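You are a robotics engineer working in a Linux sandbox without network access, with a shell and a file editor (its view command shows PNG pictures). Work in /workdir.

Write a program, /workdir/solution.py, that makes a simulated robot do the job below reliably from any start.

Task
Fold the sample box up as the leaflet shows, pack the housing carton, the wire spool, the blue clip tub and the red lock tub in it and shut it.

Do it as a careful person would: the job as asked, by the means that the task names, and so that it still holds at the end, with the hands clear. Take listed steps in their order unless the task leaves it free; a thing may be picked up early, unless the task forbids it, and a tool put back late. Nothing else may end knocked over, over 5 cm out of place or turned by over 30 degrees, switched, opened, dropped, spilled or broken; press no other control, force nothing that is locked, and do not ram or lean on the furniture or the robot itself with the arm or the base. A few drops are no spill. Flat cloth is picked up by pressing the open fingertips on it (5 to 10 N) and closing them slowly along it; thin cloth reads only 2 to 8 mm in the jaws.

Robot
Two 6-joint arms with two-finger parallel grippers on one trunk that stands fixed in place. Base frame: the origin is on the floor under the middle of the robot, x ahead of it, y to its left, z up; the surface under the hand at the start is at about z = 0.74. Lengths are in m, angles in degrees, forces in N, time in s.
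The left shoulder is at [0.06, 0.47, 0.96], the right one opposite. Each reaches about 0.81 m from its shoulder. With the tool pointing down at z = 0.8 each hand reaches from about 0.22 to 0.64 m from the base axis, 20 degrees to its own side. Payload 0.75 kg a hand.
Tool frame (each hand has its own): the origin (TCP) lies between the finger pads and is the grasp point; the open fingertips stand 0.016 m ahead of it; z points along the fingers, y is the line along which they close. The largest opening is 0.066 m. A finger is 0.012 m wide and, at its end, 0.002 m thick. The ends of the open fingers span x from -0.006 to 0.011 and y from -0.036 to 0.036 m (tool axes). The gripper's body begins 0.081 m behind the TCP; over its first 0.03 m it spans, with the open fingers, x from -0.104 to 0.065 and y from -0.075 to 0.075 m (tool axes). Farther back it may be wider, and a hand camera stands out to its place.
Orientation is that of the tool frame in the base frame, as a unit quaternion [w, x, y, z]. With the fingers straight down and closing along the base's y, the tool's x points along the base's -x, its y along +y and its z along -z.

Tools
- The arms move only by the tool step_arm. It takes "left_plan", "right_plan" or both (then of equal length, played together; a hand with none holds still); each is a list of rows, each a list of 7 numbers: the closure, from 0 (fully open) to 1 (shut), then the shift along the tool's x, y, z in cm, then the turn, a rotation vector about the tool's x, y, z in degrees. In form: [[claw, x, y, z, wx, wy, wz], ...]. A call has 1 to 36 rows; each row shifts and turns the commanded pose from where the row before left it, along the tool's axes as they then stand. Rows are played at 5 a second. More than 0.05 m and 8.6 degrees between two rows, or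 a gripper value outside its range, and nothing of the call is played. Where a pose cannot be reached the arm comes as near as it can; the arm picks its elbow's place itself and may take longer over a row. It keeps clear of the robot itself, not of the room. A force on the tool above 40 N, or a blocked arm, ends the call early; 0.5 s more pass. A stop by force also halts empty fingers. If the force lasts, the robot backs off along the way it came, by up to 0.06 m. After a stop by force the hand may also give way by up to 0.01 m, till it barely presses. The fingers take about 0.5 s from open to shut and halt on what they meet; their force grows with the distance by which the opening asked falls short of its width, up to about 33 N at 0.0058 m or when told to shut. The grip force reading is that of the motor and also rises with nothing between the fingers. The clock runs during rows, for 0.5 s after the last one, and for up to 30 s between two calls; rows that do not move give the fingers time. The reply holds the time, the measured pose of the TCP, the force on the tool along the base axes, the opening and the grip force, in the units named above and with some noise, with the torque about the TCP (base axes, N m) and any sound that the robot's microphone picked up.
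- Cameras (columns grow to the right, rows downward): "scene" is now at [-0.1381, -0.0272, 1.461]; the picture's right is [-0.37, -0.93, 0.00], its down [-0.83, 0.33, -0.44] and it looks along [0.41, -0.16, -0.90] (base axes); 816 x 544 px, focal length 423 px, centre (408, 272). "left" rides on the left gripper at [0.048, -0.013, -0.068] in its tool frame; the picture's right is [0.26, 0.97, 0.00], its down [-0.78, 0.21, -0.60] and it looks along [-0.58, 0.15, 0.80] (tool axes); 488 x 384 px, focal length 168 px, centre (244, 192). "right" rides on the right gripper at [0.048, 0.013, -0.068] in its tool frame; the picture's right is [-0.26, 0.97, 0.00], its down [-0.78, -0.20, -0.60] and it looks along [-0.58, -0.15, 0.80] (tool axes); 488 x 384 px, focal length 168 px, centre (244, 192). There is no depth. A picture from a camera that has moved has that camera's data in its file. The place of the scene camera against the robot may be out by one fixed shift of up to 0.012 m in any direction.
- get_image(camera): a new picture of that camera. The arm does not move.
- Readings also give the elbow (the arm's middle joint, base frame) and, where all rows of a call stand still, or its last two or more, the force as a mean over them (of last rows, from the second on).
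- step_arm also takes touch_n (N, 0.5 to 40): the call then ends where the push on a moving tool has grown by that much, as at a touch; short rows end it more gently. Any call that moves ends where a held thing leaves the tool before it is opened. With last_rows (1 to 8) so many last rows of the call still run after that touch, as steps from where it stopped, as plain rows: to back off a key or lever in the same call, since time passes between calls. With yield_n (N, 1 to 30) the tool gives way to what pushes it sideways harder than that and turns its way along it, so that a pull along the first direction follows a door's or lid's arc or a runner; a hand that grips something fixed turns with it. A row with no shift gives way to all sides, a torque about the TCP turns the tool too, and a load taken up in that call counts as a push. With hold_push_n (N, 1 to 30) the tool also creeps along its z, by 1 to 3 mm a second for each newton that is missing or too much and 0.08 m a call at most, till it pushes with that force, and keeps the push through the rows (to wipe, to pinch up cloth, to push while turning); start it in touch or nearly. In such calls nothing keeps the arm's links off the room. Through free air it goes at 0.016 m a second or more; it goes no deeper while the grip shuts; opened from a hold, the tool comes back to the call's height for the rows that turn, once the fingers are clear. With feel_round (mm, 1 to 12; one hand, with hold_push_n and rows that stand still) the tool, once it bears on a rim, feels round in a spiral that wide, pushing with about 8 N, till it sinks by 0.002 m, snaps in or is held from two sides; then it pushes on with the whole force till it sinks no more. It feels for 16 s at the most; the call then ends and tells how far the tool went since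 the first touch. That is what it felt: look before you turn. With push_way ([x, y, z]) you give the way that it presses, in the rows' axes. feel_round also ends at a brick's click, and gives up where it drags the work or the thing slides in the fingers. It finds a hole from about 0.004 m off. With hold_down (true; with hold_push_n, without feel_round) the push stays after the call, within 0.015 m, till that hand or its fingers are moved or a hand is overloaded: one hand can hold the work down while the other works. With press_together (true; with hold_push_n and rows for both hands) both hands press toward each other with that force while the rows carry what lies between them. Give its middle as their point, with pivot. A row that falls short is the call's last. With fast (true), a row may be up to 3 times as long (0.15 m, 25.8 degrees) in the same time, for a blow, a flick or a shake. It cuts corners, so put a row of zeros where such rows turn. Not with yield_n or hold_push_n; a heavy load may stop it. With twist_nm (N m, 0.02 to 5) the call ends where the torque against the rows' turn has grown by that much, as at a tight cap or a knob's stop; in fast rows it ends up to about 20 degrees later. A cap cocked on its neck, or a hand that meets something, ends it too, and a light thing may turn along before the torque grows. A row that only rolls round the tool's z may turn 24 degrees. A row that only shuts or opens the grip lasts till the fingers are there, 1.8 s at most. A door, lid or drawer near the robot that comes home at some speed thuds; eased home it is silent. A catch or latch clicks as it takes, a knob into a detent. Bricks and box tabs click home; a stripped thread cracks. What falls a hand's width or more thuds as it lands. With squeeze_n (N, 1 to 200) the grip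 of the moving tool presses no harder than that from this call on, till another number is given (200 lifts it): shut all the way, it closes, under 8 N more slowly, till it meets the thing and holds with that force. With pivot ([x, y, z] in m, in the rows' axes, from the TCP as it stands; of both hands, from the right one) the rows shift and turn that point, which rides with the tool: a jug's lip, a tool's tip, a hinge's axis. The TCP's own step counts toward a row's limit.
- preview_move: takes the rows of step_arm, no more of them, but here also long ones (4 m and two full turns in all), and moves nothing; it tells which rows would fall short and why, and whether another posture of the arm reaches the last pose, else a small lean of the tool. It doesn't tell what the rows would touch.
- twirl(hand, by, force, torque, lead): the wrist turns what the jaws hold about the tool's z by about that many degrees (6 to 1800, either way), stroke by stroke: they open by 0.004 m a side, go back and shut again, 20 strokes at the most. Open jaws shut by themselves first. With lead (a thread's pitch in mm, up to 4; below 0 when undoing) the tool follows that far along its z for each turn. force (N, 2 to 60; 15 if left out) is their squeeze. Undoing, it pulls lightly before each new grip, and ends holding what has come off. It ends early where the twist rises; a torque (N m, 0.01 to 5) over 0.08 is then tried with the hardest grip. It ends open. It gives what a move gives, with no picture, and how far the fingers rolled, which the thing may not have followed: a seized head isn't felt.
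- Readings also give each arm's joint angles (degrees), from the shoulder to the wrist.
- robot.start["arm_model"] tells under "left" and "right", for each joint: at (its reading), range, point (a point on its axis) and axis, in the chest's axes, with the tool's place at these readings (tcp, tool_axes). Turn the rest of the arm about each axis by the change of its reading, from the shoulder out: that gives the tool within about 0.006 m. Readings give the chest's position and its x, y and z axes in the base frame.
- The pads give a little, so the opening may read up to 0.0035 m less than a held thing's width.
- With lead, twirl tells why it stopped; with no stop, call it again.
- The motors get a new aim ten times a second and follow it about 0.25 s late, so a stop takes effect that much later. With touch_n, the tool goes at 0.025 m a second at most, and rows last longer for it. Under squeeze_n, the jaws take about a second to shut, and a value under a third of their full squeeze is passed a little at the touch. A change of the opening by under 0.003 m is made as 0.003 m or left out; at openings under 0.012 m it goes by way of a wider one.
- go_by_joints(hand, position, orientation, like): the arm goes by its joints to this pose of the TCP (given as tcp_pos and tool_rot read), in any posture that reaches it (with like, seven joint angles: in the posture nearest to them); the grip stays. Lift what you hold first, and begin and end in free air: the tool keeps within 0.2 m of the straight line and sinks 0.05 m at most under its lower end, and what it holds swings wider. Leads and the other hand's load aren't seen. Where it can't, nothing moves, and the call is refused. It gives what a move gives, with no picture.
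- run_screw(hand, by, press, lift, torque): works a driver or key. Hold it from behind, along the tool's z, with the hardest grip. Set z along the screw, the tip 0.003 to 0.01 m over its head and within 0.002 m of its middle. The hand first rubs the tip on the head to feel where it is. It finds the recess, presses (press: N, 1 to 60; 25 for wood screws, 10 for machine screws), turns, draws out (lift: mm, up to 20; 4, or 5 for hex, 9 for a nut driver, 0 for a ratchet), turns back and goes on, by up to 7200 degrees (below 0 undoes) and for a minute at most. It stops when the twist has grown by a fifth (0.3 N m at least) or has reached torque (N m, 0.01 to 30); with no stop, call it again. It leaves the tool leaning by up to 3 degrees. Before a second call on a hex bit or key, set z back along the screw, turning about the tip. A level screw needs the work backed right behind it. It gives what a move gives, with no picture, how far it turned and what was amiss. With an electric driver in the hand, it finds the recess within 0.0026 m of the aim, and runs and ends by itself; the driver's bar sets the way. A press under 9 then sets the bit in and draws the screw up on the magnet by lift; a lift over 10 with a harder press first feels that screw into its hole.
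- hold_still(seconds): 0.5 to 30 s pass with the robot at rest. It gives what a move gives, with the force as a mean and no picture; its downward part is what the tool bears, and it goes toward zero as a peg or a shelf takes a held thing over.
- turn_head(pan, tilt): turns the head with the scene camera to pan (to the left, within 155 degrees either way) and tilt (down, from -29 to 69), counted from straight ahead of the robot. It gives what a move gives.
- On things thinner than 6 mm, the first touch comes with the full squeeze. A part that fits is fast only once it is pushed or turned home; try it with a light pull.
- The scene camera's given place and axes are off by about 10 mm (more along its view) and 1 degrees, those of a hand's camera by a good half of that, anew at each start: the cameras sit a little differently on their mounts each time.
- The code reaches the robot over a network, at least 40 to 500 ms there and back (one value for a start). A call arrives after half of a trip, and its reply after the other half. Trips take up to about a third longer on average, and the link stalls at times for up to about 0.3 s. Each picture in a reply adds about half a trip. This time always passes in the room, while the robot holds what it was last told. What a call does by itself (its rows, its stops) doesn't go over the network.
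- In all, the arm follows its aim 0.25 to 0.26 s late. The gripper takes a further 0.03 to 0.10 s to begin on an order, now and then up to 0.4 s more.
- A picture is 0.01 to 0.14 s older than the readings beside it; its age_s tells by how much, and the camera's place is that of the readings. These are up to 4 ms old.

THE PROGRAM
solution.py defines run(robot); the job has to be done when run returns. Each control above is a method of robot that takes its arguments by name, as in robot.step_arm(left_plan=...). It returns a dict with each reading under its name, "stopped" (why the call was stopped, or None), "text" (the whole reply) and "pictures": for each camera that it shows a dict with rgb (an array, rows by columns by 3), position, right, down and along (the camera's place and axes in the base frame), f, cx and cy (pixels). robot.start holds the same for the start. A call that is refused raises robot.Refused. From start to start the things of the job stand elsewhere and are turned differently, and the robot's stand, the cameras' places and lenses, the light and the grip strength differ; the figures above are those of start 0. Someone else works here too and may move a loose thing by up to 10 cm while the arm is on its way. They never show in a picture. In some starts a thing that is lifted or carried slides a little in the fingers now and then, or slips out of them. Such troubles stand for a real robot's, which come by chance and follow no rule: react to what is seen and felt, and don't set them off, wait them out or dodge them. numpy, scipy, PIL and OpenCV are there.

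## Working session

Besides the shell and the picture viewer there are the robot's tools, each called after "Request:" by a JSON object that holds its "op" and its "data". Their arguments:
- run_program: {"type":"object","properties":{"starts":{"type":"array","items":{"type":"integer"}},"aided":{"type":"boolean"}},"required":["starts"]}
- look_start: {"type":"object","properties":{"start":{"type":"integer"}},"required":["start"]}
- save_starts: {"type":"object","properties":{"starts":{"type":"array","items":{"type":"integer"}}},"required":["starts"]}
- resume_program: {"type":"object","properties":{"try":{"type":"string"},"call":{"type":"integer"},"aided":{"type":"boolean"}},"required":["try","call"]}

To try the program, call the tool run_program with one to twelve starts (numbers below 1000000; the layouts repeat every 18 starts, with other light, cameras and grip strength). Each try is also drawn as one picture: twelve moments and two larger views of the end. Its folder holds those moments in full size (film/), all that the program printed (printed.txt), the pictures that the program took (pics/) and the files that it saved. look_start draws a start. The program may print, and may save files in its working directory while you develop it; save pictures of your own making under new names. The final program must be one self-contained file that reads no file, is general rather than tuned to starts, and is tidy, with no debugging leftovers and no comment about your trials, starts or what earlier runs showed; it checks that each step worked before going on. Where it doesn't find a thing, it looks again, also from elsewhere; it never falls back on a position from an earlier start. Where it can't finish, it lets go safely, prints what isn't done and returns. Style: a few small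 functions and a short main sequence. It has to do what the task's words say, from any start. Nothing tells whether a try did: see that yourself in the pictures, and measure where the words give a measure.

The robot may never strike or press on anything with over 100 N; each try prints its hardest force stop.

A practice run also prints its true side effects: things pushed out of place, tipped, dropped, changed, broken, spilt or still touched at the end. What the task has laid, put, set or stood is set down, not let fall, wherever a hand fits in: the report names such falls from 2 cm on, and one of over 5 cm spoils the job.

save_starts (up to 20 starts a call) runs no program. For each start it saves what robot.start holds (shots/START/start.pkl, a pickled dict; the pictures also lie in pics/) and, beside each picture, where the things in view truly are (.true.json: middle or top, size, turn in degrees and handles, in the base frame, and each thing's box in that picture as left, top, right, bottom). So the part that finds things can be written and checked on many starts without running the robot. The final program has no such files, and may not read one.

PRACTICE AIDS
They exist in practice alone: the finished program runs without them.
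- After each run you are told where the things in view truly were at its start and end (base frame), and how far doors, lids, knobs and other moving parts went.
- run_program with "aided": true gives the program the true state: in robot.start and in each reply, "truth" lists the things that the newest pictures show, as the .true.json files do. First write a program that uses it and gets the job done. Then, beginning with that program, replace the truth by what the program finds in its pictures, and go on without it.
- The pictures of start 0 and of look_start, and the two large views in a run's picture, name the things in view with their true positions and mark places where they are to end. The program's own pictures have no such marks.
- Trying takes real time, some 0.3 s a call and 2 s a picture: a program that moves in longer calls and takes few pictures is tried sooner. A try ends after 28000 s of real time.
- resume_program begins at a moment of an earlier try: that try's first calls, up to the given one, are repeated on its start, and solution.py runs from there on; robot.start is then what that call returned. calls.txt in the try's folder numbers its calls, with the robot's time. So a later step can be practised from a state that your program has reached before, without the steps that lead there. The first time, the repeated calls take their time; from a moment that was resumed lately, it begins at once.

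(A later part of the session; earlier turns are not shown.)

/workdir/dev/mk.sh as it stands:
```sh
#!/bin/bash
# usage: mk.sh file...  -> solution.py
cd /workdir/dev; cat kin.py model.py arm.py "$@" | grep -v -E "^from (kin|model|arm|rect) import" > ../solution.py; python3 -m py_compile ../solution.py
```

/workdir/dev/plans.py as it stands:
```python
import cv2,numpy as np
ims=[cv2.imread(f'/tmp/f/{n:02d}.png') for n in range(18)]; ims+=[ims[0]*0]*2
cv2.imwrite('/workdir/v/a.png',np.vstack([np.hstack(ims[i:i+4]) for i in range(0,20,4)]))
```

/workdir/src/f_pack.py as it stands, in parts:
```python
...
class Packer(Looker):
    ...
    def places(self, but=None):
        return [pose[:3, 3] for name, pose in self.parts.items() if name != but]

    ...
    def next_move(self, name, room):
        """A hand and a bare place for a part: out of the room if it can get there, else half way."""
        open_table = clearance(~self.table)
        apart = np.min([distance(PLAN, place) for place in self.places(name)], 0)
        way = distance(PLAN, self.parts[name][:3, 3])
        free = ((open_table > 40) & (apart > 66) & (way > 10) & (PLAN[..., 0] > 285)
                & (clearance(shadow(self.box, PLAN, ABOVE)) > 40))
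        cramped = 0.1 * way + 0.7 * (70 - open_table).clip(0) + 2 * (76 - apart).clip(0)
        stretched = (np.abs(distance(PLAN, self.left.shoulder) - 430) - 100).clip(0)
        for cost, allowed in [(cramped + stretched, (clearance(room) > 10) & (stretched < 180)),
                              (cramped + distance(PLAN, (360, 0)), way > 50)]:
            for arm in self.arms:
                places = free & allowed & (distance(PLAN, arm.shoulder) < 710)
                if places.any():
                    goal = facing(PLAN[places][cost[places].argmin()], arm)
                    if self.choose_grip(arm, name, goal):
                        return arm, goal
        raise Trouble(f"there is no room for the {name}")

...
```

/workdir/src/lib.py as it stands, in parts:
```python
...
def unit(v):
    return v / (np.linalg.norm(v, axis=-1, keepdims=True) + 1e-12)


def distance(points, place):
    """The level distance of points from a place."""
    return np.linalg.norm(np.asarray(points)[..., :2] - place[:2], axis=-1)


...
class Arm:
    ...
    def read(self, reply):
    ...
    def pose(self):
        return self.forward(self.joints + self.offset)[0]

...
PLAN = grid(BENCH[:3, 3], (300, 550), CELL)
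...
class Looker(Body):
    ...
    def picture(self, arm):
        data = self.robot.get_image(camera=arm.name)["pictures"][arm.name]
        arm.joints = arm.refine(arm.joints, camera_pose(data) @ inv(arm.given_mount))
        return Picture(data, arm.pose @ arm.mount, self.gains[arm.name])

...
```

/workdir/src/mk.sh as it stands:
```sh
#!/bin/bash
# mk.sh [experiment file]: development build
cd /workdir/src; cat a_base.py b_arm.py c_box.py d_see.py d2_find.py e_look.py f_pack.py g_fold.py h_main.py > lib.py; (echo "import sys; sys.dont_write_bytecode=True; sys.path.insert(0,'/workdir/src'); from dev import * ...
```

```bash
cd /workdir; cat src/g_fold.py src/h_main.py src/dev.py
```

```text
# ---------------------------------------------------------------- folding

def pinching(panel, reach, along=0.0, camera=1, slant=0.0):
    """The hand taking a panel by its faces, its fingertips `reach` from the hinge."""
    return panel @ shift(reach, along) @ turn(Z, slant) @ turn(Y, 90) @ tip(camera)


def length_of(name):
    return max(x for x, _ in PANELS[name][3])


def sprung(angle):
    """Where a crease comes to rest after a fold to this angle."""
    return max(0.0, 0.56 * (angle - 9))


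def between(start, end, count):
    return np.linspace(start, end, count + 1)[1:]


class Folder(Packer):
    """Makes the folds."""

    def expect(self, names, angle):
        self.box = self.box.bent(**dict.fromkeys(names, angle))

    def holds(self, arm, layers=1):
        need(CARD * layers - 2.3 < arm.opening < 1.5 + 3.6 * layers, f"the {arm.name} hand lost the card")

    def grasp(self, arm, grip, layers=1):
        """Pinch a standing panel; grip gives the hand's pose for the box as last seen."""
        self.jump(arm, grip() @ shift(z=-75))
        self.move(arm, Step(grip() @ shift(z=-60), 40))
        self.glance(arm, 4)
        self.move(arm, Step(grip() @ shift(z=-30)), Step(grip(), pace=10), Step(gap=0, rows=4),
                  Step(rows=2))
        self.holds(arm, layers)

    def roll(self, arm, held, start, most, end, rows=25, push=None):
        """Roll a pinched panel over, keep it there so that the crease sets, and bring it back."""
        self.move(arm, *[Step(held(angle), push=push) for angle in sweep(start, most)], Step(rows=rows))
        self.holds(arm)
        self.move(arm, *[Step(held(angle)) for angle in sweep(most, end)], Step(push=0))

    def hold_side(self, arm, name, along):
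        def held(camera):
            return pinching(self.box.frame(name, 88), 24, along, camera)

        camera = arm.easiest({c: [held(c)] for c in (1, -1)})
        self.grasp(arm, lambda: held(camera))

    def carry(self, arm, goal):
        """Move the box that the hand holds."""
        end = goal @ inv(levelled(self.box.pose)) @ arm.aim
        self.move(arm, Step(shift(z=2) @ end, pace=12), Step(end))
        self.box = Box(goal, self.box.angles)

    def slide(self, goal):
        """Press the open fingertips on the blank and drag it."""
        arm = self.right
        spots = [shift(0, y, CARD / 2) @ turn(Z, 90) @ tip() for y in (-45, -200)]
        spot = next((spot for spot in spots if arm.margin(
            [shift(z=90) @ self.box.pose @ spot, self.box.pose @ spot, goal @ spot]) > 7), None)
        need(spot is not None, "the box is out of reach")
        self.jump(arm, shift(z=90) @ self.box.pose @ spot)
        self.move(arm, Step(shift(z=70) @ self.box.pose @ spot, OPEN))
        self.see(arm)
        self.move(arm, Step(self.box.pose @ spot, pace=12), Step(push=9, rows=3),
                  Step(goal @ spot, pace=10), Step(rows=2), Step(push=0, rows=2),
                  Step(shift(z=90) @ goal @ spot))
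        self.box = Box(goal, self.box.angles)

    def bring(self, goal):
        """Get the box to where the next folds are made; the flat blank can't be turned."""
        walls = [name for name in ("near side", "far side") if self.box.angles[name] > 50]
        for _ in range(4):
            if not walls:
                goal = lying(*goal[:2, 3], rotvec(self.box.pose)[2])
            if strides(inv(goal) @ self.box.pose, 20, 8) < 1:
                return
            if walls:
                self.hold_side(self.right, walls[0], 30 if walls[0] == "near side" else -50)
                self.carry(self.right, goal)
                self.release(self.right)
            else:
                self.slide(goal)
            self.take_stock()
        raise Trouble("the box could not be moved")

    # the side walls

    def flip(self, arm, name, along, camera):
        """Pin the crease with one finger, squeeze the panel's edge with the other, roll it up."""
        rest = self.box.angles[name]
        press, squeeze, rolls = (17, 12, (8, 17, 30)) if rest < 8 else (11, 8, (22, 45))
        gap = min(OPEN, length_of(name) + 9)

        def hand(x, z, lean, gap):
            crease = self.box.frame(name, 0) @ shift(x, along, z + CARD / 2)
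            return crease @ turn(Y, -lean) @ tip(camera, -gap / 2)

        self.move(arm, Step(hand(-2.5, 0, -3.2, gap), gap, pace=9),
                  Step(push=press + 3, on=-camera * gap / 5, rows=2))
        self.move(arm, Step(gap=0), Step(rows=2), squeeze_n=squeeze)
        x = apply(inv(self.box.frame(name, 0)) @ arm.pose, (0, -camera * arm.opening / 2, 16))[0]
        for lean in rolls:
            self.move(arm, Step(hand(x, 0, lean, arm.opening), push=press,
                                on=-0.45 * camera * arm.opening, rows=3))
            if arm.opening < length_of(name) * cos(rest) - 9:
                break
        arm.gap = gap = arm.opening
        self.move(arm, Step(push=4, rows=2),
                  Step(hand(x, 4, lean, gap + 6), gap + 6, push=0, rows=2),
                  Step(hand(x, 8, lean, gap + 16), gap + 16, rows=2),
                  Step(hand(x, 50, 0, gap + 16)), squeeze_n=200)
        self.see(arm, **{name: (rest, sprung(rest + lean + 3))})

    def take_wall(self, arm, name, along, camera):
        """Close the jaws on a slightly raised wall, which stands it up; returns the grip's reach."""
        angle, length = self.box.angles[name], length_of(name)
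        lean = np.clip(43 - angle, 0, 15)
        edge = self.box.frame(name) @ shift(length, along) @ turn(Y, angle + lean)
        depth = min((length * sin(angle) - 1) / cos(lean), (length - 10) * sin(angle + lean), 26)
        gap = depth * cos(angle + lean) / sin(angle + lean) + 16
        around = edge @ shift(6, 0, -depth) @ tip(camera, gap / 2)
        standing = pinching(self.box.frame(name, 90 - lean), length - 1 - depth, along, camera)
        self.move(arm, Step(around @ shift(z=-35), gap), Step(around, pace=8),
                  Step(standing, 8, rows=7), Step(gap=0, rows=3), Step(rows=2))
        self.holds(arm)
        return apply(inv(self.box.pose) @ arm.pose, (3.4, 0, 16))[2] / cos(lean)

    def fold_side(self, name, along, camera, goal):
        """Work a side wall up from the table, fold it over and take the box on to the goal by it."""
        arm = self.right
        over = self.box.frame(name, 0) @ shift(25, along, 45 + self.box.angles[name] / 3) @ tip(camera)
        self.jump(arm, shift(z=25) @ over)
        self.move(arm, Step(over, OPEN))
        self.see(arm)
        for _ in range(8):
            if self.box.angles[name] < 26:
                self.flip(arm, name, along, camera)
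        need(self.box.angles[name] >= 26, f"the {name} would not come up")
        reach = self.take_wall(arm, name, along, camera)
        self.roll(arm, lambda angle: pinching(self.box.frame(name, angle), reach, along, camera),
                  75, 136, 80, 40, 3)
        self.expect([name], 78)
        self.carry(arm, goal)
        self.release(arm)
        self.see(arm, **{name: (40, 75)})
        need(self.box.angles[name] > 58, f"the {name} does not stay up")

    # the ears

    def pin(self, arm, y, lean=0, force=12):
        """Hold the blank down with the fingertips, the hand leaning to its own side."""
        side = np.sign(arm.shoulder[1])
        down = shift(0, y, CARD / 2) @ turn(X, -lean * side) @ tip(-side)
        self.jump(arm, shift(z=110) @ self.box.pose @ down)
        self.move(arm, Step(shift(z=80) @ self.box.pose @ down, 60))
        self.see(arm)
        self.move(arm, Step(self.box.pose @ down, 0, pace=12), Step(push=force, rows=2))

    def unpin(self, arm):
        self.move(arm, Step(push=0), Step(shift(z=100) @ arm.aim))

    def fold_ear(self, arm, name):
        """Pinch an ear from above and roll it well past its place."""
        side, up = PANELS[name][0], np.sign(PANELS[name][3][0][1])

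        def held(angle, camera):
            panel = self.box.bent(**{side: 87}).frame(name, angle)
            return pinching(panel, 33, 24 * up, camera, 90 * up)

        start = self.box.angles[name]
        camera = arm.easiest({c: [held(a, c) for a in (start, 80, 146)] for c in (1, -1)})
        self.grasp(arm, lambda: held(start, camera))
        self.roll(arm, lambda angle: held(angle, camera), start, 146, 84)
        self.expect([name], 80)
        self.release(arm)
        self.see(arm, **{name: (0, 45, 80)})
        need(self.box.angles[name] > 58, f"the {name} does not stay folded")

    def fold_ears(self, arm, names, helper, y):
        self.pin(helper, y)
        for name in names:
            if self.box.angles[name] < 58:
                self.fold_ear(arm, name)
        self.unpin(helper)

    # the front wall

    def at_front(self, x, z, lean, gap, along=0):
        """The left hand leaning outward, its inner fingertip placed from the front crease."""
        return self.box.frame("front", 0) @ shift(x, along, z) @ turn(Y, lean) @ tip(1, -gap / 2)

    def pushing(self, front, top, inner, lean, gap, force, along=0):
        """That fingertip pushing on the inner wall, with the three creases at these angles."""
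        wall = self.box.bent(front=front, top=top, inner=inner).frame("inner")
        x, _, z = apply(inv(self.box.frame("front", 0)) @ wall, (26, 0, -3))
        return Step(self.at_front(x, z, lean, gap, along), gap, force * wall[:3, 2], pace=7)

    def lift_front(self):
        """Lift the blank by a side, get a finger under the front wall and bend it up."""
        left, right = self.arms
        self.jump(left, self.at_front(130, 90, 42, 0, 35))
        self.hold_side(right, "near side", 30)
        right.way_back = [right.aim]
        self.move_both({right: [Step(shift(z=60) @ right.aim, pace=8)],
                        left: [Step(self.at_front(125, 10, 42, 0, 35), 0, pace=10)]})
        self.move(left, Step(self.at_front(72, 9, 42, 0, 35), pace=8))
        self.move_both({right: [Step(right.way_back[0], rows=8), Step(push=10, rows=2)],
                        left: [Step(rows=3), self.pushing(20, 4, 4, 42, 0, 1, 35)._replace(rows=6)]})
        self.move(left, *[self.pushing(a, 5, 4, 42, 0, a / 30, 35) for a in (32, 45, 60)], Step(rows=5),
                  Step(self.at_front(105, 35, 42, 0, 35), push=0, pace=12),
                  Step(self.at_front(135, 60, 42, 0)))
        self.release(right)
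        self.see(right, front=(0, 30))
        need(self.box.angles["front"] > 14, "the front wall would not come up")

    def roll_front(self):
        """Push the front wall up, roll the inner wall over the ears and pull it down and home."""
        left, right = self.arms
        self.pin(right, -36, 22, 15)
        self.move(left, Step(self.at_front(115, 20, 40, 0), 0, pace=12), self.pushing(22, 1, 1, 40, 0, 0),
                  *[self.pushing(a, 5, 4, 40, 0, a / 30) for a in (35, 50, 65)])
        self.move(left, *[self.pushing(*way) for way in [
            (80, 6, 5, 40, 30, 3), (90, 12, 8, 40, 38, 3), (90, 30, 12, 40, 38, 4)]])
        for way in [(86, 52, 13, 38, 46, 4), (79, 75, 15, 34, 50, 5), (79, 88, 24, 28, 50, 5)]:
            self.stroke(left, self.pushing(*way), right)
        for *place, gap, down in [(-36.5, 35.5, 25, 42, 5), (-32.5, 25, 12, 36, 7),
                                  (-26.5, 12, 0, 30, 8), (-15.5, 11, 0, 17, 2)]:
            self.stroke(left, Step(self.at_front(*place, gap), gap, down, pace=5), right)
        self.move(left, Step(gap=0, push=0), Step(rows=4))
        self.holds(left, 3)
        self.move(left, Step(self.at_front(-6.8, 13, 0, 0), rows=5), Step(rows=3))
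        self.release(left, 30)
        self.unpin(right)
        self.park(right)

    def fold_front(self):
        """Fold the double front wall and press its tabs into their slots."""
        left = self.left
        if self.box.angles["front"] < 14:
            self.lift_front()
        else:
            self.jump(left, self.at_front(135, 90, 42, 0))
        self.roll_front()
        top = self.box.pose @ shift(0, 77, 48.5) @ tip()
        self.move(left, Step(shift(z=25) @ top, 0), Step(top, pace=8), Step(push=18, rows=8),
                  Step(rows=3))
        self.move(left, Step(push=0), Step(shift(z=60) @ top, 60))
        self.inspect(left, 20, front=(50, 90), top=(55, 90), inner=(35, 90))
        need(self.box.angles["front"] > 80, "the front wall did not lock")
        self.expect(["front", "top", "inner", "near side", "far side", "near front ear",
                     "far front ear"], 90)

    # the lid

    def raise_back(self):
        """Tip the tray forward so that the flap can be pinched, and pull the back wall up by it."""
        left, right = self.arms
        level, grip = self.box, left.aim
        edge = level.pose @ shift(0, 83, -CARD / 2)

        def tipped(angle):
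            return edge @ turn(X, -angle) @ inv(edge)

        def flap(tilt, back, lid, camera):
            box = Box(tipped(tilt) @ level.pose, level.angles).bent(back=back, lid=lid)
            return pinching(box.frame("flap"), 16, 0, camera)

        hanging, raised, upright = (35, -6, -3), (0, 50, 4), (0, 88, 14)
        camera = right.easiest({c: [flap(*way, c) for way in (hanging, raised, upright)]
                                for c in (1, -1)})
        left.way_back = [grip]
        self.move(left, *[Step(tipped(angle) @ grip) for angle in sweep(0, 35, 4)])
        self.jump(right, flap(*hanging, camera) @ shift(z=-70))
        self.move(right, Step(flap(*hanging, camera) @ shift(z=-30), OPEN),
                  Step(flap(*hanging, camera), pace=10), Step(gap=0, rows=4), Step(rows=2))
        self.holds(right)
        way = between(hanging, raised, 13)
        self.move_both({left: [Step(tipped(angle) @ grip) for angle, *_ in way] + [Step(push=12, rows=2)],
                        right: [Step(flap(*angles, camera), pace=40) for angles in way]})
        left.way_back = []
        self.move(right, *[Step(flap(*angles, camera)) for angles in between(raised, upright, 11)],
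                  Step(rows=10))
        self.holds(right)
        self.move(right, *[Step(flap(*angles, camera)) for angles in between(upright, (0, 42, 8), 11)])
        self.box = self.box.bent(back=40, lid=8)
        self.release(right, 50)

    def fold_wing(self, name):
        """Pinch a wing from its front end and roll it right over, so that it stays square."""
        arm, up = self.right, np.sign(PANELS[name][3][0][1])
        self.inspect(arm, -150, back=(20, 40))

        def held(angle, camera, **angles):
            return pinching(self.box.bent(**angles).frame(name, angle), 31, 121 * up, camera, 74 * up)

        start = self.box.angles[name]
        camera = arm.easiest({c: [held(start, c), *[held(a, c, back=45) for a in (70, 165, 90)]]
                              for c in (1, -1)})
        self.grasp(arm, lambda: held(start, camera))
        self.roll(arm, lambda angle: held(angle, camera, back=45), start, 165, 95, 40)
        self.move(arm, Step(held(90, camera)))
< truncated lines 308-346 >
...5.7, 0, 15)
        self.swing(angle)
        if self.box.angles["near wing"] < 80:
            self.fold_wing("near wing")
        if self.box.angles["flap"] < 55:
            self.fold_flap()
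        self.swing(-angle)
        folded = {"far wing": (60, 90), "near wing": (60, 90), "flap": (30, 72), "back": (12, 30)}
        self.inspect(self.right, -150, **folded)
        self.release(self.left, 30)
        need(all(self.box.angles[name] > np.mean(folded[name]) for name in list(folded)[:3]),
             "the wings and the flap do not stay folded")

    # shutting

    def poking(self, name, reach, depth, lean, camera=1, **angles):
        """The shut fingers at a panel's outer face, the hand leaning to the box's front."""
        place = apply(self.box.bent(**angles).frame(name), (reach, 0, -depth))
        return pose_of(self.box.pose[:3, :3], place) @ turn(X, -lean) @ turn(Z, 90) @ tip(camera)

    def push_lid(self):
        """The right hand pushes the lid over; the left holds the tray, then guides the flap in."""
        left, right = self.arms

        def behind(back, lid, reach, lean, camera):
            depth = 2.5 + (154.4 - reach) * np.tan(np.radians(max(0, 102 - lean - back - lid)))
            return self.poking("lid", reach, depth, -lean, camera, back=back, lid=lid)

        def lid(leg):
            return [Step(behind(*place, camera), 0) for place in between(*way[leg:leg + 2], 7)]

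        def flap(lid, angle, reach):
            return Step(self.poking("flap", reach, 2.5, 45, back=90, lid=lid, flap=angle), 0, 0, pace=8)

        rest = self.box.angles["lid"]
        way = [(self.box.angles["back"] - 5, rest, 140, 45), (50, rest, 135, 42), (88, 0, 125, 35),
               (90, 20, 100, 30), (90, 44, 55, 22), (90, 68, 55, 20), (90, 79, 55, 20)]
        camera = right.easiest({c: [behind(*place, c) for place in way] for c in (1, -1)})
        anchor, start = self.poking("top", 4, 1.5, 42), behind(*way[0], camera)
        outside = shift(*-45 * self.box.pose[:3, 1]) @ start
        self.jump(left, shift(z=50) @ anchor)
        self.move(left, Step(gap=0), Step(anchor, pace=10), Step(push=14, rows=3))
        self.jump(right, shift(z=90) @ outside)
        self.move(right, Step(outside, 0, pace=12), Step(start, pace=10), *lid(0), *lid(1), *lid(2), *lid(3))
        self.move(left, Step(push=0, rows=2), flap(68, 55, 60))
        self.move(right, *lid(4))
        self.move(left, flap(68, 50, 24), *[flap(68, angle, 24) for angle in sweep(60, 108)])
        self.move_both({right: lid(5),
                        left: [flap(*place) for place in between((68, 108, 24), (79, 104, 20), 7)]})
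        self.move(right, Step(behind(90, 84, 55, 20, camera), push=4, rows=3))
        self.move(left, flap(79, 30, 50))
        self.move(right, Step(behind(90, 88, 55, 20, camera), rows=4), Step(rows=15), Step(push=0),
                  Step(shift(z=15) @ behind(90, 88, 55, 20, camera), pace=3))
        self.unpin(right)
        self.park(right)

    def shut(self):
        """Shut the lid, press it flush with the front wall and see that it stays so."""
        left = self.left
        self.inspect(left, 20)
        if self.box.angles["lid"] < 75:
            self.push_lid()
            self.box = self.box.bent(back=90, lid=88, flap=90)
            self.inspect(left, 20, back=(45, 90), lid=(40, 70, 88))
        need(self.box.angles["lid"] > 75, "the flap did not go in")
        seam = self.box.pose @ shift(0, 70, 48.5) @ turn(Z, 90) @ tip()
        self.move(left, Step(shift(z=45) @ seam, 14), Step(seam, pace=5), Step(push=8, rows=3),
                  Step(rows=25), Step(push=0), Step(shift(z=15) @ seam, pace=3), Step(shift(z=70) @ seam, 60))
        self.inspect(left, 20, lid=(70, 90))
        need(self.box.angles["lid"] > 82, "the lid does not stay shut")


# ---------------------------------------------------------------- the job

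def stations(start, edge, shoulder):
    """Where the box lies for the far side, the near side and all the rest.

    Each place suits the arms' reach and keeps the creases behind the table's near edge.
    """
    y, farther = np.clip(start[1, 3] + 30, -170, -90), max(0, edge - 255)
    if distance(apply(start, (112, -55, 0)), shoulder) > 560:
        start = lying(max(350, edge + 75), y, rotvec(start)[2])
    sides = {"far side": 70, "near side": 70}
    return [Box(start, sides | {"near side": 0}),
            Box(lying(max(378, edge + 102), y + 10, 0), sides),
            Box(lying(330 + farther, -33 + 0.4 * farther, 0), sides)]


class Job(Folder):
    """Takes the steps in turn, and again where one did not work."""

    def plan(self):
        """Map the table and choose where the box will lie."""
        self.take_stock()
        picture = self.overview()
        things = clearance(shadow(self.box, PLAN, picture.pose[:3, 3])) < 12
        for place in self.places():
            things |= distance(PLAN, place) < 48
        bare = bare_table(picture, clearance(things) < 40)
        edge = PLAN[(bare.sum(1) > 20).argmax(), 0, 0]
        self.table = (bare | things) & (PLAN[..., 0] >= edge)
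        self.stations = stations(self.box.pose, edge, self.right.shoulder)

    def recover(self, creases):
        """Let go, find the box again and see how far these creases are folded."""
        self.let_go()
        if creases:
            picture = self.overview()
            self.box = Box(levelled(self.search(picture).model.pose), self.box.angles)
            arm = self.left if creases[0] == "front" else self.right
            self.jump(arm, self.box.pose @ shift(-70, -150 * (creases[0] == "back"), 200) @ turn(Z, 90) @ tip())
            picture = self.picture(arm)
            for name in creases * 2:
                boxes = [self.box.bent(**{name: angle}) for angle in range(0, 91, 18)] + [self.box]
                fit = best_fit(picture, boxes, self.spread(6, 0.4, [name]), arm.pose[:3, 3], 24)
                self.box = Box(levelled(fit.model.pose), fit.model.angles)
            self.note_fit(arm, picture, fit)

    def attempt(self, step, station=None, creases=()):
        """Do a step with the box at its station and the way clear, in up to four tries."""
        for tries in range(4):
            try:
                if tries:
                    self.recover(creases)
                if station is not None:
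                    self.take_stock()
                    self.clear_way(self.stations[station:])
                    self.bring(self.stations[station].pose)
                return step()
            except Trouble as trouble:
                print("Trouble:", trouble)
        raise Trouble("too many tries")


def steps(job):
    """The job's steps: what each is for, how it is done, where, and which creases it bends."""
    front_ears, back_ears = ["far front ear", "near front ear"], ["near back ear", "far back ear"]
    return [
        ("find the box", lambda: job.calibrate(VIEWS)),
        ("find the parts", job.plan),
        ("fold up the far side", lambda: job.fold_side("far side", -55, -1, job.stations[1].pose),
         0, ["far side"]),
        ("fold up the near side", lambda: job.fold_side("near side", 45, 1, job.stations[2].pose),
         1, ["near side"]),
        ("measure the box again", lambda: job.calibrate(VIEWS[1:5]), 2),
        ("fold in the front ears", lambda: job.fold_ears(job.left, front_ears, job.right, -200),
         2, front_ears),
        ("fold in the back ears", lambda: job.fold_ears(job.right, back_ears, job.left, 160),
         2, back_ears),
        ("fold and lock the front wall", job.fold_front, 2, ["front", "top", "inner"]),
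        ("fold the back wall, the wings and the flap", job.fold_lid,
         2, ["back", "lid", "far wing", "near wing", "flap"]),
        ("pack the parts", job.pack, 2),
        ("shut the lid", job.shut, 2, ["back", "lid", "flap"]),
    ]


def run(robot):
    job = Job(robot, robot.start)
    robot.turn_head(pan=0, tilt=58)
    to_do = steps(job)
    try:
        while to_do:
            job.attempt(*to_do[0][1:])
            to_do.pop(0)
        print("The box is folded, packed and shut.")
    except Trouble:
        print("Not done:", "; ".join(step[0] for step in to_do))
    job.let_go()
    with suppress(Trouble):
        job.park()
from lib import *
import lib,pickle,sys,os,shutil,glob,traceback,time
NAMES={'right side':'near side','left side':'far side','right front ear':'near front ear','left front ear':'far front ear','right back ear':'near back ear','left back ear':'far back ear','front wall':'front','wall top':'top','inner wall':'inner','back wall':'back','lid':'lid','lid flap':'flap','left lid wing':'far wing','right lid wing':'near wing'}
np.set_printoptions(suppress=True,precision=1,linewidth=200)
def short(n): return ''.join(w[0] for w in n.split()) if ' ' in n else n
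fm=lambda v,d=0:','.join(f'{x:.{d}f}' for x in v)
class Link:
    def __init__(s,robot,owner): s.r,s.o,s.Refused=robot,owner,robot.Refused
    def __getattr__(s,k):
        def f(**a):
            s.o.n+=1; r=getattr(s.r,k)(**a); s.o.learn(r); return r
        return f
class Dev(Job):
    def __init__(s,robot,resume=None):
        s.out=open('out.txt','w'); s.states={}; shutil.copy('/workdir/src/lib.py','lib_copy.txt'); s.scores=[]
        if resume:
            best=None
            for f in glob.glob(f'/workdir/runs/{resume}*/state.pkl'):
                S=pickle.load(open(f,'rb')); t=min(S,key=lambda t:abs(t-robot.start['time'])); e=abs(t-robot.start['time'])
                if best is None or e<best[0]: best=e,S,t
            _,S,t=best; s.states={k:v for k,v in S.items() if k<=t}
            vars(s).update(pickle.loads(S[t])); s.robot=Link(robot,s); s.say('resumed at',t,robot.start['time']); s.shown={}; s.learn(robot.start)
            if 'left_tcp_pos' in robot.start:
                for a in s.arms: a.read(robot.start)
        else:
            s.truth=Box(lying(0,0,0)); s.tilt=0; s.shown={}; s.n=0; s.things={}; s.stage=0; s.learn(robot.start); Job.__init__(s,Link(robot,s),robot.start); s.robot.turn_head(pan=0,tilt=58)
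    def say(s,*a): print(s.n,*a,file=s.out,flush=True)
    def learn(s,r):
        s.truth=Box(s.truth.pose,s.truth.angles); s.time=r.get('time',0) or getattr(s,'time',0); s.aided=bool(r.get('truth')) or getattr(s,'aided',False)
        for x in r.get('truth') or []:
            if x['name']=='sample box': s.truth.pose=lying(x['centre'][0]*1e3,x['centre'][1]*1e3,x['yaw']+180); s.tilt=(round(x['centre'][2]*1e3-741.5),x['tilt'])
            elif x['name'][11:] in NAMES: s.truth.angles[NAMES[x['name'][11:]]]=x['now']
            else: s.things[x['name']]=x
    def save(s):
        s.states[s.time]=pickle.dumps({k:v for k,v in vars(s).items() if k not in('out','states','robot','brightest','table')}|{'brightest':{}}|({'table':s.table} if hasattr(s,'table') else {}))
    def flush(s): pickle.dump(s.states,open('state.pkl','wb'))
    def jump(s,a,p):
        try: Job.jump(s,a,p); s.save()
        finally: s.changes('jump '+a.name[0])
    def changes(s,tag=None):
        b=s.truth; now={short(k):round(v) for k,v in b.angles.items()}; now['@']=fm([*b.pose[:2,3],rotvec(b.pose)[2]])+(str(s.tilt) if s.tilt and (abs(s.tilt[0])>1 or s.tilt[1]) else '')
        for k in PARTS:
            if k in s.things: t=s.things[k]; now[short(k)+'@']=fm(np.array(t['centre'])*1e3-[0,0,751])+(f" tilt{t['tilt']}" if t.get('tilt') else '')
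        d=' '.join(f'{k}={v}' for k,v in now.items() if (v!=s.shown.get(k) if '@' in k else abs(v-s.shown.get(k,0))>1) and not s.shown.update({k:v}))
        if tag and d: s.say(tag,d)
        return d
    def move_both(s,plans,**k):
        try: Job.move_both(s,plans,**k); s.save()
        finally:
            f=sys._getframe(1)
            while f.f_code.co_name in('move','move_both','stroke'): f=f.f_back
            for a in plans: s.note(f.f_code.co_name,a)
    def picture(s,arm):
        p=Job.picture(s,arm); os.makedirs('d',exist_ok=True); pickle.dump(dict(pose=p.pose,tool=arm.pose,gains=s.gains[arm.name],box=s.box,truth=s.truth,tilt=s.tilt,gap=arm.opening,things=s.things,parts=s.parts),open(f'd/{s.n:03d}_{arm.name}.pkl','wb')); return p
    def note_fit(s,arm,picture,fit):
        m=fit.model; who=arm.name[0] if arm else 'scene'
        if not isinstance(m,Box): s.say('fingers',f's{fit.support:.2f}',fm(twist_of(m.pose),1))
        elif s.aided:
            d=inv(s.truth.pose)@m.pose; s.say('fit',who,f's{fit.support:.2f}',fm(d[:3,3],1),fm(rotvec(d),1),*[f'{short(k)}={v:.0f}/{s.truth.angles[k]:.0f}' for k,v in m.angles.items() if abs(v-s.truth.angles[k])>4])
        else: s.say('fit',who,f's{fit.support:.2f}',fm([*m.pose[:3,3],rotvec(m.pose)[2]]),*[f'{short(k)}={v:.0f}' for k,v in m.angles.items() if v>2])
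    def note_part(s,name,pose):
        t=s.things.get(name); s.say('part',short(name),f's{SC[-1]:.2f}',None if pose is None else fm(pose[:2,3]-(np.array(t['centre'][:2])*1e3 if t else 0),1),f"y{(rotvec(pose)[2]-t['yaw']+90)%180-90:.0f}" if t and pose is not None and 'carton' in name else '')
    def pick(s,arm,name,goal,leans):
        s.say('pick',arm.name[0],short(name),fm(s.parts[name][:2,3]),'->',fm(goal[:2,3])); p,h=Job.pick(s,arm,name,goal,leans); s.say('lean',fm(np.degrees(np.arcsin(h[:2,2])))); return p,h
    def note(s,tag,a):
        Bi=inv(s.truth.pose if s.aided else s.box.pose); p=apply(Bi@a.pose,(3.4,0,16)); e=p-apply(Bi@a.aim,(3.4,0,16))
        ex=[l for l in s.reply['text'].split('\n') if any(w in l for w in('sound','click','thud','hear','stopped in','out of reach'))]
        r=Bi[:3,:3]@rotvec(a.pose@inv(a.aim))
        s.say(tag[:8],a.name[0],fm(p),'e',fm(e),*(['r',fm(r)] if np.abs(r).max()>1.5 else []),f'g{a.opening:.0f}/{a.grip:.0f} F{np.linalg.norm(s.reply[a.name+"_contact_force"]):.0f}',s.changes(),*[x[:70] for x in ex])
    def let_go(s): s.say('LET GO'); Job.let_go(s)
    def go(s,until=99,tries=4):
        S=steps(s)
        def loud(*a):
            tb=traceback.extract_tb(sys.exc_info()[2]); s.say('TROUBLE',*a[1:],'<'.join(f.name for f in tb[::-1][1:5])); print(s.n,S[s.stage][0],':',*a[1:]); s.troubles+=1
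            if s.troubles>=tries: raise SystemError('enough')
        lib.print=loud; s.troubles=0
        try:
            while s.stage<min(until,len(S)):
                s.say('=====',s.stage,S[s.stage][0],round(s.time)); s.save(); s.attempt(*S[s.stage][1:]); s.stage+=1; s.flush()
                if s.stage in(1,5):
                    for a in s.arms: s.say(a.name,np.degrees(a.offset),twist_of(a.mount@inv(a.given_mount),a.mount[:3,3]))
                if s.stage==2: s.say('stations',*[fm(b.pose[:2,3]) for b in s.stations])
            s.let_go(); s.park(); print('done',s.stage,round(s.time))
        except (Trouble,SystemError) as e: print('failed',s.stage,e)
        finally: s.flush(); s.changes('end')
SC=[0]
def match_part(*a,f=lib.match_part):
    r=f(*a); SC.append(r[0]); return r
lib.match_part=match_part
def run(robot): Dev(robot).go(tries=3)
```

```bash
cd /workdir; sed -n 296,345p src/g_fold.py; cat dev/dry2.py dev/dryall.sh dev/t_m.py dev/st.py
```

```text
        arm, up = self.right, np.sign(PANELS[name][3][0][1])
        self.inspect(arm, -150, back=(20, 40))

        def held(angle, camera, **angles):
            return pinching(self.box.bent(**angles).frame(name, angle), 31, 121 * up, camera, 74 * up)

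        start = self.box.angles[name]
        camera = arm.easiest({c: [held(start, c), *[held(a, c, back=45) for a in (70, 165, 90)]]
                              for c in (1, -1)})
        self.grasp(arm, lambda: held(start, camera))
        self.roll(arm, lambda angle: held(angle, camera, back=45), start, 165, 95, 40)
        self.move(arm, Step(held(90, camera)))
        self.expect([name], 90)
        self.release(arm, 30)

    def fold_flap(self):
        """Pinch the flap, lay the lid back on the table and roll the flap over."""
        arm = self.right
        self.inspect(arm, -150, back=(20, 40))

        def held(back, lid, flap, camera):
            return pinching(self.box.bent(back=back, lid=lid).frame("flap", flap), 16, 0, camera)

        def resting():
            return [self.box.angles[name] for name in ("back", "lid", "flap")]

        camera = arm.easiest({c: [held(*resting(), c), held(3, 0, 80, c), held(3, 0, 125, c)]
                              for c in (1, -1)})
        self.grasp(arm, lambda: held(*resting(), camera))
        self.move(arm, *[Step(held(*angles, camera)) for angles in between(resting(), (3, 0, 80), 13)])
        self.roll(arm, lambda angle: held(2, 0, angle, camera), 80, 125, 120, push=3)
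        self.move(arm, *[Step(held(*angles, camera)) for angles in between((3, 0, 120), (28, 4, 72), 11)])
        self.box = self.box.bent(back=20, lid=4, flap=72)
        self.release(arm, 40)

    def swing(self, angle):
        """Turn the tray about the left hand's hold on its front wall."""
        self.move(self.left, Step(push=0))
        self.carry(self.left, levelled(self.box.pose) @ nudge([0, 0, 0, 0, 0, angle], (0, 78, 0)))
        self.move(self.left, Step(push=12, rows=2))

    def fold_lid(self):
        """Raise the back wall and fold the lid's wings and flap, the left hand holding the tray."""
        self.inspect(self.left, 20)
        self.grasp(self.left, lambda: self.at_front(-3.4, 20, 0, 0), 3)
        if self.box.angles["back"] < 8:
            self.raise_back()
        self.move(self.left, Step(push=12, rows=2))
        if self.box.angles["far wing"] < 80:
            self.fold_wing("far wing")
# dry run of the whole job on the planner's own beliefs: dry2.py START...
import sys,os,pickle,json,time
from fake import *
import dev
from dev import *
class Dry(Dev):
    def calibrate(s,v):
        if not s.stays:
            s.box=Box(s.truth.pose); s.stays=[1]; d=s.robot.r.start['pictures']['scene']; P=Picture(d,camera_pose(d),s.gains['scene'])
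            f=s.search(P,60,8,1.2); P.pose=s.box.pose@inv(f.model.pose)@P.pose; s.P=P
            s.parts={k:shift(*np.array(s.things[k]['centre'][:2])*1e3,TABLE)@turn(Z,s.things[k]['yaw']) for k in PARTS}; s.first=dict(s.parts); s.aided=False; s.learn=lambda r:None
        for arm in s.arms[::-1]:
            ok=0
            for x,y,*view in v:
                try: s.jump(arm,viewpoint(arm,apply(s.box.pose,(x,y,0)),*view)); ok+=1
                except Trouble: pass
            if ok<len(v): s.notes.append(f'{arm.name[0]}views{ok}')
            s.park(arm)
    def save(s): pass
    def flush(s): pass
    def overview(s): s.park(); return s.P
    def take_stock(s): s.park()
    def glance(s,arm,slid=0,**g):
        if 'back' in g and len(g)==1: return True
        s.box=s.box.bent(**{k:(v[-1] if k!='back' or 'lid' in g else v[0]) for k,v in g.items()}); return True
    def spot(s,*a): return 0
    def holds(s,*a): pass
    def pick(s,arm,name,goal,leans):
        s.robot.r.width=2e-3*PARTS[name][0][1]-.002; r=Job.pick(s,arm,name,goal,leans); s.moves.append((r[0][:3,3],goal[:3,3])); s.notes.append(f"{arm.name[0]}{short(name)}{np.degrees(np.arccos(-r[1][2,2])):.0f}"+('t' if abs(r[1][0,2])>.01 else '')); return r
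    def flip(s,arm,name,*a):
        s.robot.r.width=.045; Job.flip(s,arm,name,*a)
lib.need=lambda c,m,f=lib.need: f(c or 'came down' in m or 'get there' in m,m)
os.makedirs('/tmp/f',exist_ok=True); os.chdir('/tmp/f')
for n in map(int,sys.argv[1:]):
    t=time.time(); F=Fake(n); D=Dry(F); D.notes=[]; D.moves=[]; D.go(tries=1); print(n,round(F.t),'s',*D.notes,'|',*[f'{k[0]}:{k[2]}={v}' for k,v in F.near.items()],f'cpu {time.time()-t:.0f}',flush=True)
    im=(255*(np.clip(D.P.top_view(D.P.rgb,PLAN)[0],0,255)/255)**.8).astype('u1')[...,::-1].copy(); im[D.table]=im[D.table]*.8+[0,40,0]
    D.box=Box(D.truth.pose); r=D.room(D.stations); im[r]=im[r]*.8+[0,0,50]
    im=cv2.resize(im[::-1,::-1],None,fx=2,fy=2); px=lambda p:(int((550-p[1])*.4),int((750-p[0])*.4))
    for a,b in [m for m in D.moves if m[1][2]<741]: cv2.line(im,px(a),px(b),(255,255,0),1); cv2.circle(im,px(b),9,(255,255,0),2)
    cv2.putText(im,str(n),(4,20),0,.7,(0,255,255),2); cv2.imwrite(f'/tmp/f/{n:02d}.png',im)
cd /workdir/dev; timeout 550 python3 dry2.py 0 1 2 3 4 5 6 7 8 > /tmp/a.txt 2>&1 & timeout 550 python3 dry2.py 9 10 11 12 13 14 15 16 17 > /tmp/b.txt 2>&1; wait; cat /tmp/a.txt /tmp/b.txt | grep -v '^done' | sed 's/flip:plat=[0-9]* take_wall:plat=[0-9]*//; s/roll:hands=[0-9]* lift_front:hands=[0-9]* stroke:hands=[0-9]* unpin:hands=[0-9]*//'; python3 plans.py
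from st import *
F=state('044_start2',31); F.out=sys.stdout
F.stations=stations(F.box.pose,310,F.right.shoulder); room=F.room(F.stations)
im=np.zeros(PLAN.shape,'u1')+40; im[F.table]=(90,90,90); im[clearance(~F.table)>40]=(60,160,60); im[room]=im[room]*.6+[0,0,90]
d=distance(PLAN,F.left.shoulder)
for r in (600,650,700): im[np.abs(d-r)<2.5]=(255,255,0)
for p in F.places(): im[distance(PLAN,p)<22]=(255,255,255)
cv2.imwrite('/workdir/v/a.png',np.hstack([cv2.resize(im[::-1,::-1][:,30:170],None,fx=5,fy=5,interpolation=0),cv2.resize(cv2.imread(sorted(glob.glob('/workdir/runs/044_start2/pics/*scene.png'))[3]),(907,605))]))
for lean in (22,30,37,45):
    print(lean,max(r for r in range(500,800,5) if F.left.margin([shift(z=z)@facing(F.left.shoulder*(1,1,0)+[r*.8,-r*.6,740],F.left)@holding(lean,0) for z in (70,0)])>7))
import sys,pickle,glob
sys.path.insert(0,'/workdir/src'); sys.dont_write_bytecode=True
from dev import *
def state(run,call):
    S=pickle.load(open(sorted(glob.glob(f'/workdir/runs/{run}*/state.pkl'))[-1],'rb')); S=[pickle.loads(v) for v in S.values()]; d=min(S,key=lambda d:abs(d['n']-call))
    F=Dev.__new__(Dev); vars(F).update(d); return F
def q(arm,path):
    j=None
    for p in path:
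        try: j=arm.inverse(p,j); print(np.degrees(j).round())
        except Trouble as e: print(e)
```

```bash
cd /workdir; python3 - <<'E'
import re
p='src/h_main.py'; s=open(p).read()
s=s.replace("""        for place in self.places():
            things |= distance(PLAN, place) < 48
""","""        for place in self.places():
            things |= distance(PLAN, place + 12 * unit((place - picture.pose[:3, 3]) * (1, 1, 0))) < 54
""")
open(p,'w').write(s)
p='src/f_pack.py'; s=open(p).read()
s=s.replace("(stretched < 180)","(stretched < 150)").replace("arm.shoulder) < 710","arm.shoulder) < 690")
open(p,'w').write(s)
E
bash src/mk.sh; bash dev/dryall.sh
```

```text
0 683 s lrlt0 lhc12 rbct30 lbct30 lbct12 lhc12 lws12 lrlt0 | calibrate:hands=1   cpu 15
1 651 s lws0 lbct0 lrlt22 lbct12 lws0 lhc0 |   cpu 11
2 744 s lviews5 lbct0 lhc12 lws30 rrlt30 lrlt30 lws30 lws22 lrlt30 lrlt12 lhc12 lbct0 |  cpu 16
3 648 s lhc0 lbct0 lws22 lbct12 lhc0 lrlt0 |   cpu 11
4 631 s lhc0 lbct12 lrlt12 lhc0 lws0 |   cpu 10
5 666 s lws0 lbct0 lrlt0 lbct12 lhc12 lws0 lrlt0 |   cpu 10
43 fold up the far side : the right hand cannot reach [ 526. -146.  795.]
failed 2 enough
6 89 s lrlt0 lws12 | cpu 2
7 701 s lrlt0 lws0 rhc0 lhc0 lbct12 lws12 lrlt0 lhc0 |   cpu 11
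8 613 s lrlt22 lbct12 lws0 lhc0 |   cpu 10
9 664 s lviews5 lbct0 lhc0 lws37 lws22 lrlt12 lhc0 lbct0 |   cpu 12
10 666 s lws0 lrlt0 lbct0 lhc12 lrlt12 lws0 lbct0 | calibrate:plat=5 roll:plat=4   cpu 10
99 fold up the far side : the parts could not be cleared away
failed 2 enough
11 220 s lws0 lbct0 lrlt0 lrlt0 lrlt0 lrlt0 lrlt0 lrlt0 lrlt0 lrlt0 lrlt0 lrlt0 | cpu 4
12 659 s lrlt0 lbct0 lws12 lhc12 lbct0 lrlt0 |   cpu 10
13 665 s lrlt0 lhc0 lws0 lbct12 lws12 lrlt0 lhc0 |   cpu 10
14 664 s lrlt0 lbct0 lws22 lws22 lhc12 lrlt0 lbct0 |   cpu 11
15 614 s lws12 lrlt12 lbct0 lhc0 |   cpu 9
16 701 s lhc0 lws12 rbct37 lrlt30 lrlt12 lbct30 lbct12 lws12 lhc0 | calibrate:hands=17   cpu 16
17 644 s lbct0 lws22 lhc12 lbct0 lrlt0 |   cpu 10
```

View /workdir/v/a.png

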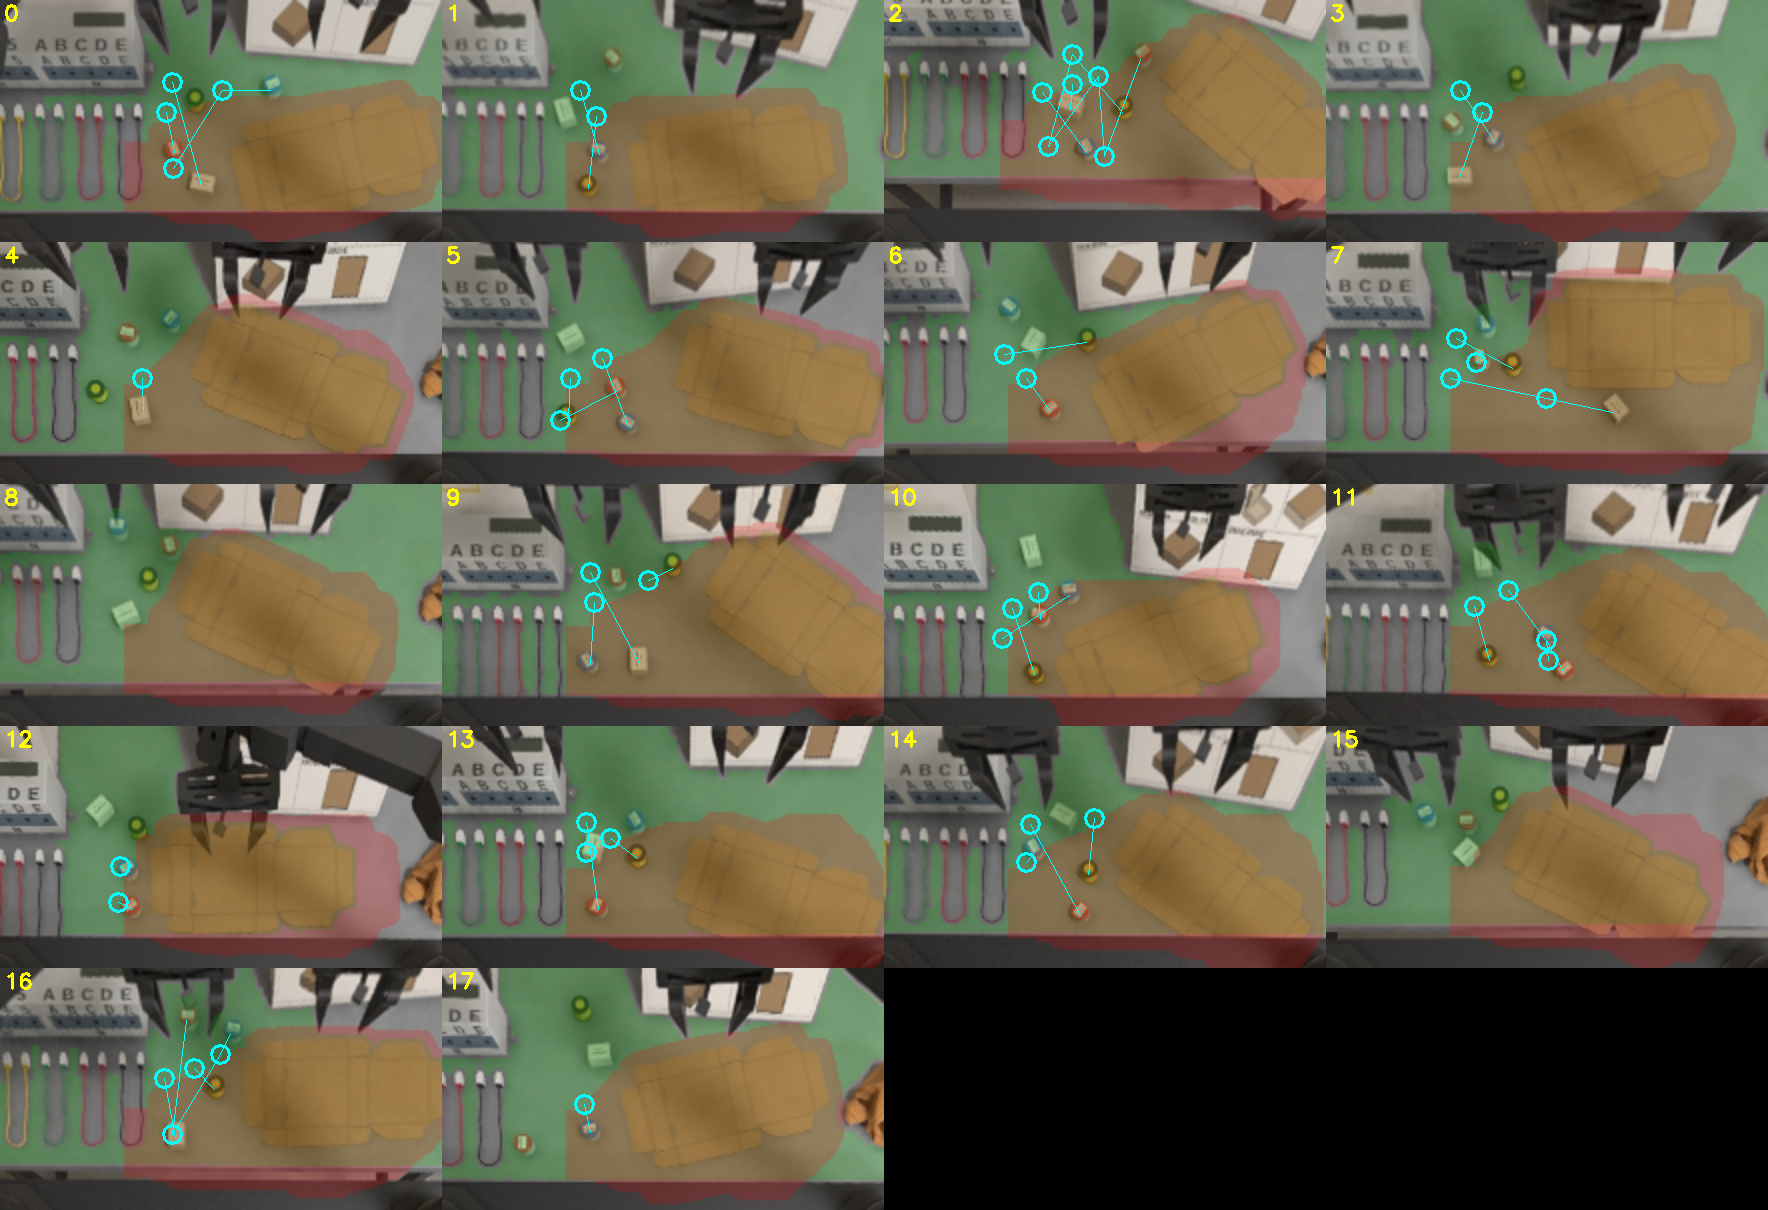

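```bash
cd /workdir; sed -i 's/shoulder) > 560:/shoulder) > 540:/' src/h_main.py; bash src/mk.sh; cd dev; python3 dry2.py 6 17 | grep -v ^done
```

```text
6 659 s lrlt0 lws12 lbct12 lhc12 lws0 lrlt0 | flip:plat=7 take_wall:plat=5 roll:hands=19 lift_front:hands=22 stroke:hands=14 unpin:hands=9 cpu 10
17 644 s lbct0 lws22 lhc12 lbct0 lrlt0 | flip:plat=6 take_wall:plat=5 roll:hands=19 lift_front:hands=22 stroke:hands=14 unpin:hands=9 cpu 10
```

Request:
{"op": "run_program", "data": {"starts": [17], "aided": true}}

```text
start 17: the program ran to its end; ended at 220 s after 109 calls; force stops 0; side effects: none; picture: runs/045_start17/film.png
truly, at the start (base frame, m): sample box middle [0.405, -0.088, 0.741], turned -167.0 degrees; housing carton middle [0.526, 0.156, 0.751], turned 96.0 degrees; sample box inside top [0.406, -0.09, 0.743], turned -167.0 degrees; wire spool middle [0.642, 0.203, 0.751], turned 96.0 degrees; blue clip tub middle [0.338, 0.178, 0.751], turned 103.0 degrees; red lock tub middle [0.302, 0.339, 0.751], turned -3.0 degrees; sample box right side middle [0.298, -0.113, 0.741], turned to 0.0 degrees (shut 90.0, open 0.0); sample box front wall middle [0.381, 0.014, 0.741], turned to -0.0 degrees (shut 90.0, open 0.0); sample box right front ear middle [0.274, -0.009, 0.741], turned to -0.0 degrees (shut 90.0, open 0.0); sample box wall top middle [0.375, 0.041, 0.741], turned to -0.0 degrees (shut 90.0, open 0.0); sample box inner wall middle [0.369, 0.066, 0.741], turned to 0.0 degrees (shut 90.0, open 0.0); sample box back wall middle [0.43, -0.19, 0.741], turned to -0.0 degrees (shut 90.0, open 0.0); sample box right back ear middle [0.323, -0.215, 0.741], turned to 0.0 degrees (shut 90.0, open 0.0); sample box left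 side middle [0.513, -0.063, 0.741], turned to 0.0 degrees (shut 90.0, open 0.0); sample box left front ear middle [0.488, 0.042, 0.741], turned to -0.0 degrees (shut 90.0, open 0.0); black lead plug middle [0.467, 0.406, 0.746], turned -90.0 degrees
truly, at the end (base frame, m): sample box middle [0.375, -0.075, 0.741], turned 180.0 degrees; housing carton middle [0.526, 0.156, 0.751], turned 96.0 degrees; sample box inside top [0.375, -0.077, 0.743], turned 180.0 degrees; wire spool middle [0.642, 0.203, 0.751], turned 96.0 degrees; blue clip tub middle [0.407, 0.202, 0.751], turned 111.0 degrees; red lock tub middle [0.302, 0.339, 0.751], turned -3.0 degrees; sample box right side middle [0.265, -0.075, 0.742], turned to 0.4 degrees (shut 90.0, open 0.0); sample box right back ear middle [0.265, -0.179, 0.742], turned to 0.8 degrees (shut 90.0, open 0.0); sample box back wall middle [0.375, -0.18, 0.742], turned to 0.0 degrees (shut 90.0, open 0.0); sample box right front ear middle [0.266, 0.033, 0.742], turned to 0.4 degrees (shut 90.0, open 0.0); sample box right lid wing middle [0.275, -0.283, 0.742], turned to 0.3 degrees (shut 90.0, open 0.0); sample box front wall middle [0.376, 0.03, 0.742], turned to 0.4 degrees (shut 90.0, open 0.0); sample box lid middle [0.375, -0.28, 0.742], turned to -0.0 degrees (shut 90.0, open 0.0); sample box wall top middle [0.376, 0.057, 0.742], turned to -0.0 degrees (shut 90.0, open 0.0); sample box left side middle [0.466, -0.075, 0.765], turned to 79.5 degrees (shut 90.0, open 0.0); sample box left back ear middle [0.466, -0.18, 0.764], turned to -1.3 degrees (shut 90.0, open 0.0)
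truly, parts that move: sample box right side turns from 90 (shut) to 0 (open) degrees: 0 at the start, 0 to 0.4 on the way, 0.4 at the end; sample box front wall turns from 90 (shut) to 0 (open) degrees: -0 at the start, -0 to 0.5 on the way, 0.4 at the end; sample box right front ear turns from 90 (shut) to 0 (open) degrees: -0 at the start, -0 to 0.4 on the way, 0.4 at the end; sample box wall top turns from 90 (shut) to 0 (open) degrees: -0 at the start, -0 to -0 on the way, -0 at the end; sample box inner wall turns from 90 (shut) to 0 (open) degrees: 0 at the start, 0 to 0 on the way, -0 at the end; sample box back wall turns from 90 (shut) to 0 (open) degrees: -0 at the start, -0 to 0.3 on the way, 0 at the end; sample box right back ear turns from 90 (shut) to 0 (open) degrees: 0 at the start, 0 to 0.8 on the way, 0.8 at the end; sample box left side turns from 90 (shut) to 0 (open) degrees: 0 at the start, 0 to 135.9 on the way, 79.5 at the end
85 fold up the near side : a hand fell short
97 fold up the near side : a hand fell short
109 fold up the near side : a hand fell short
failed 3 enough
```

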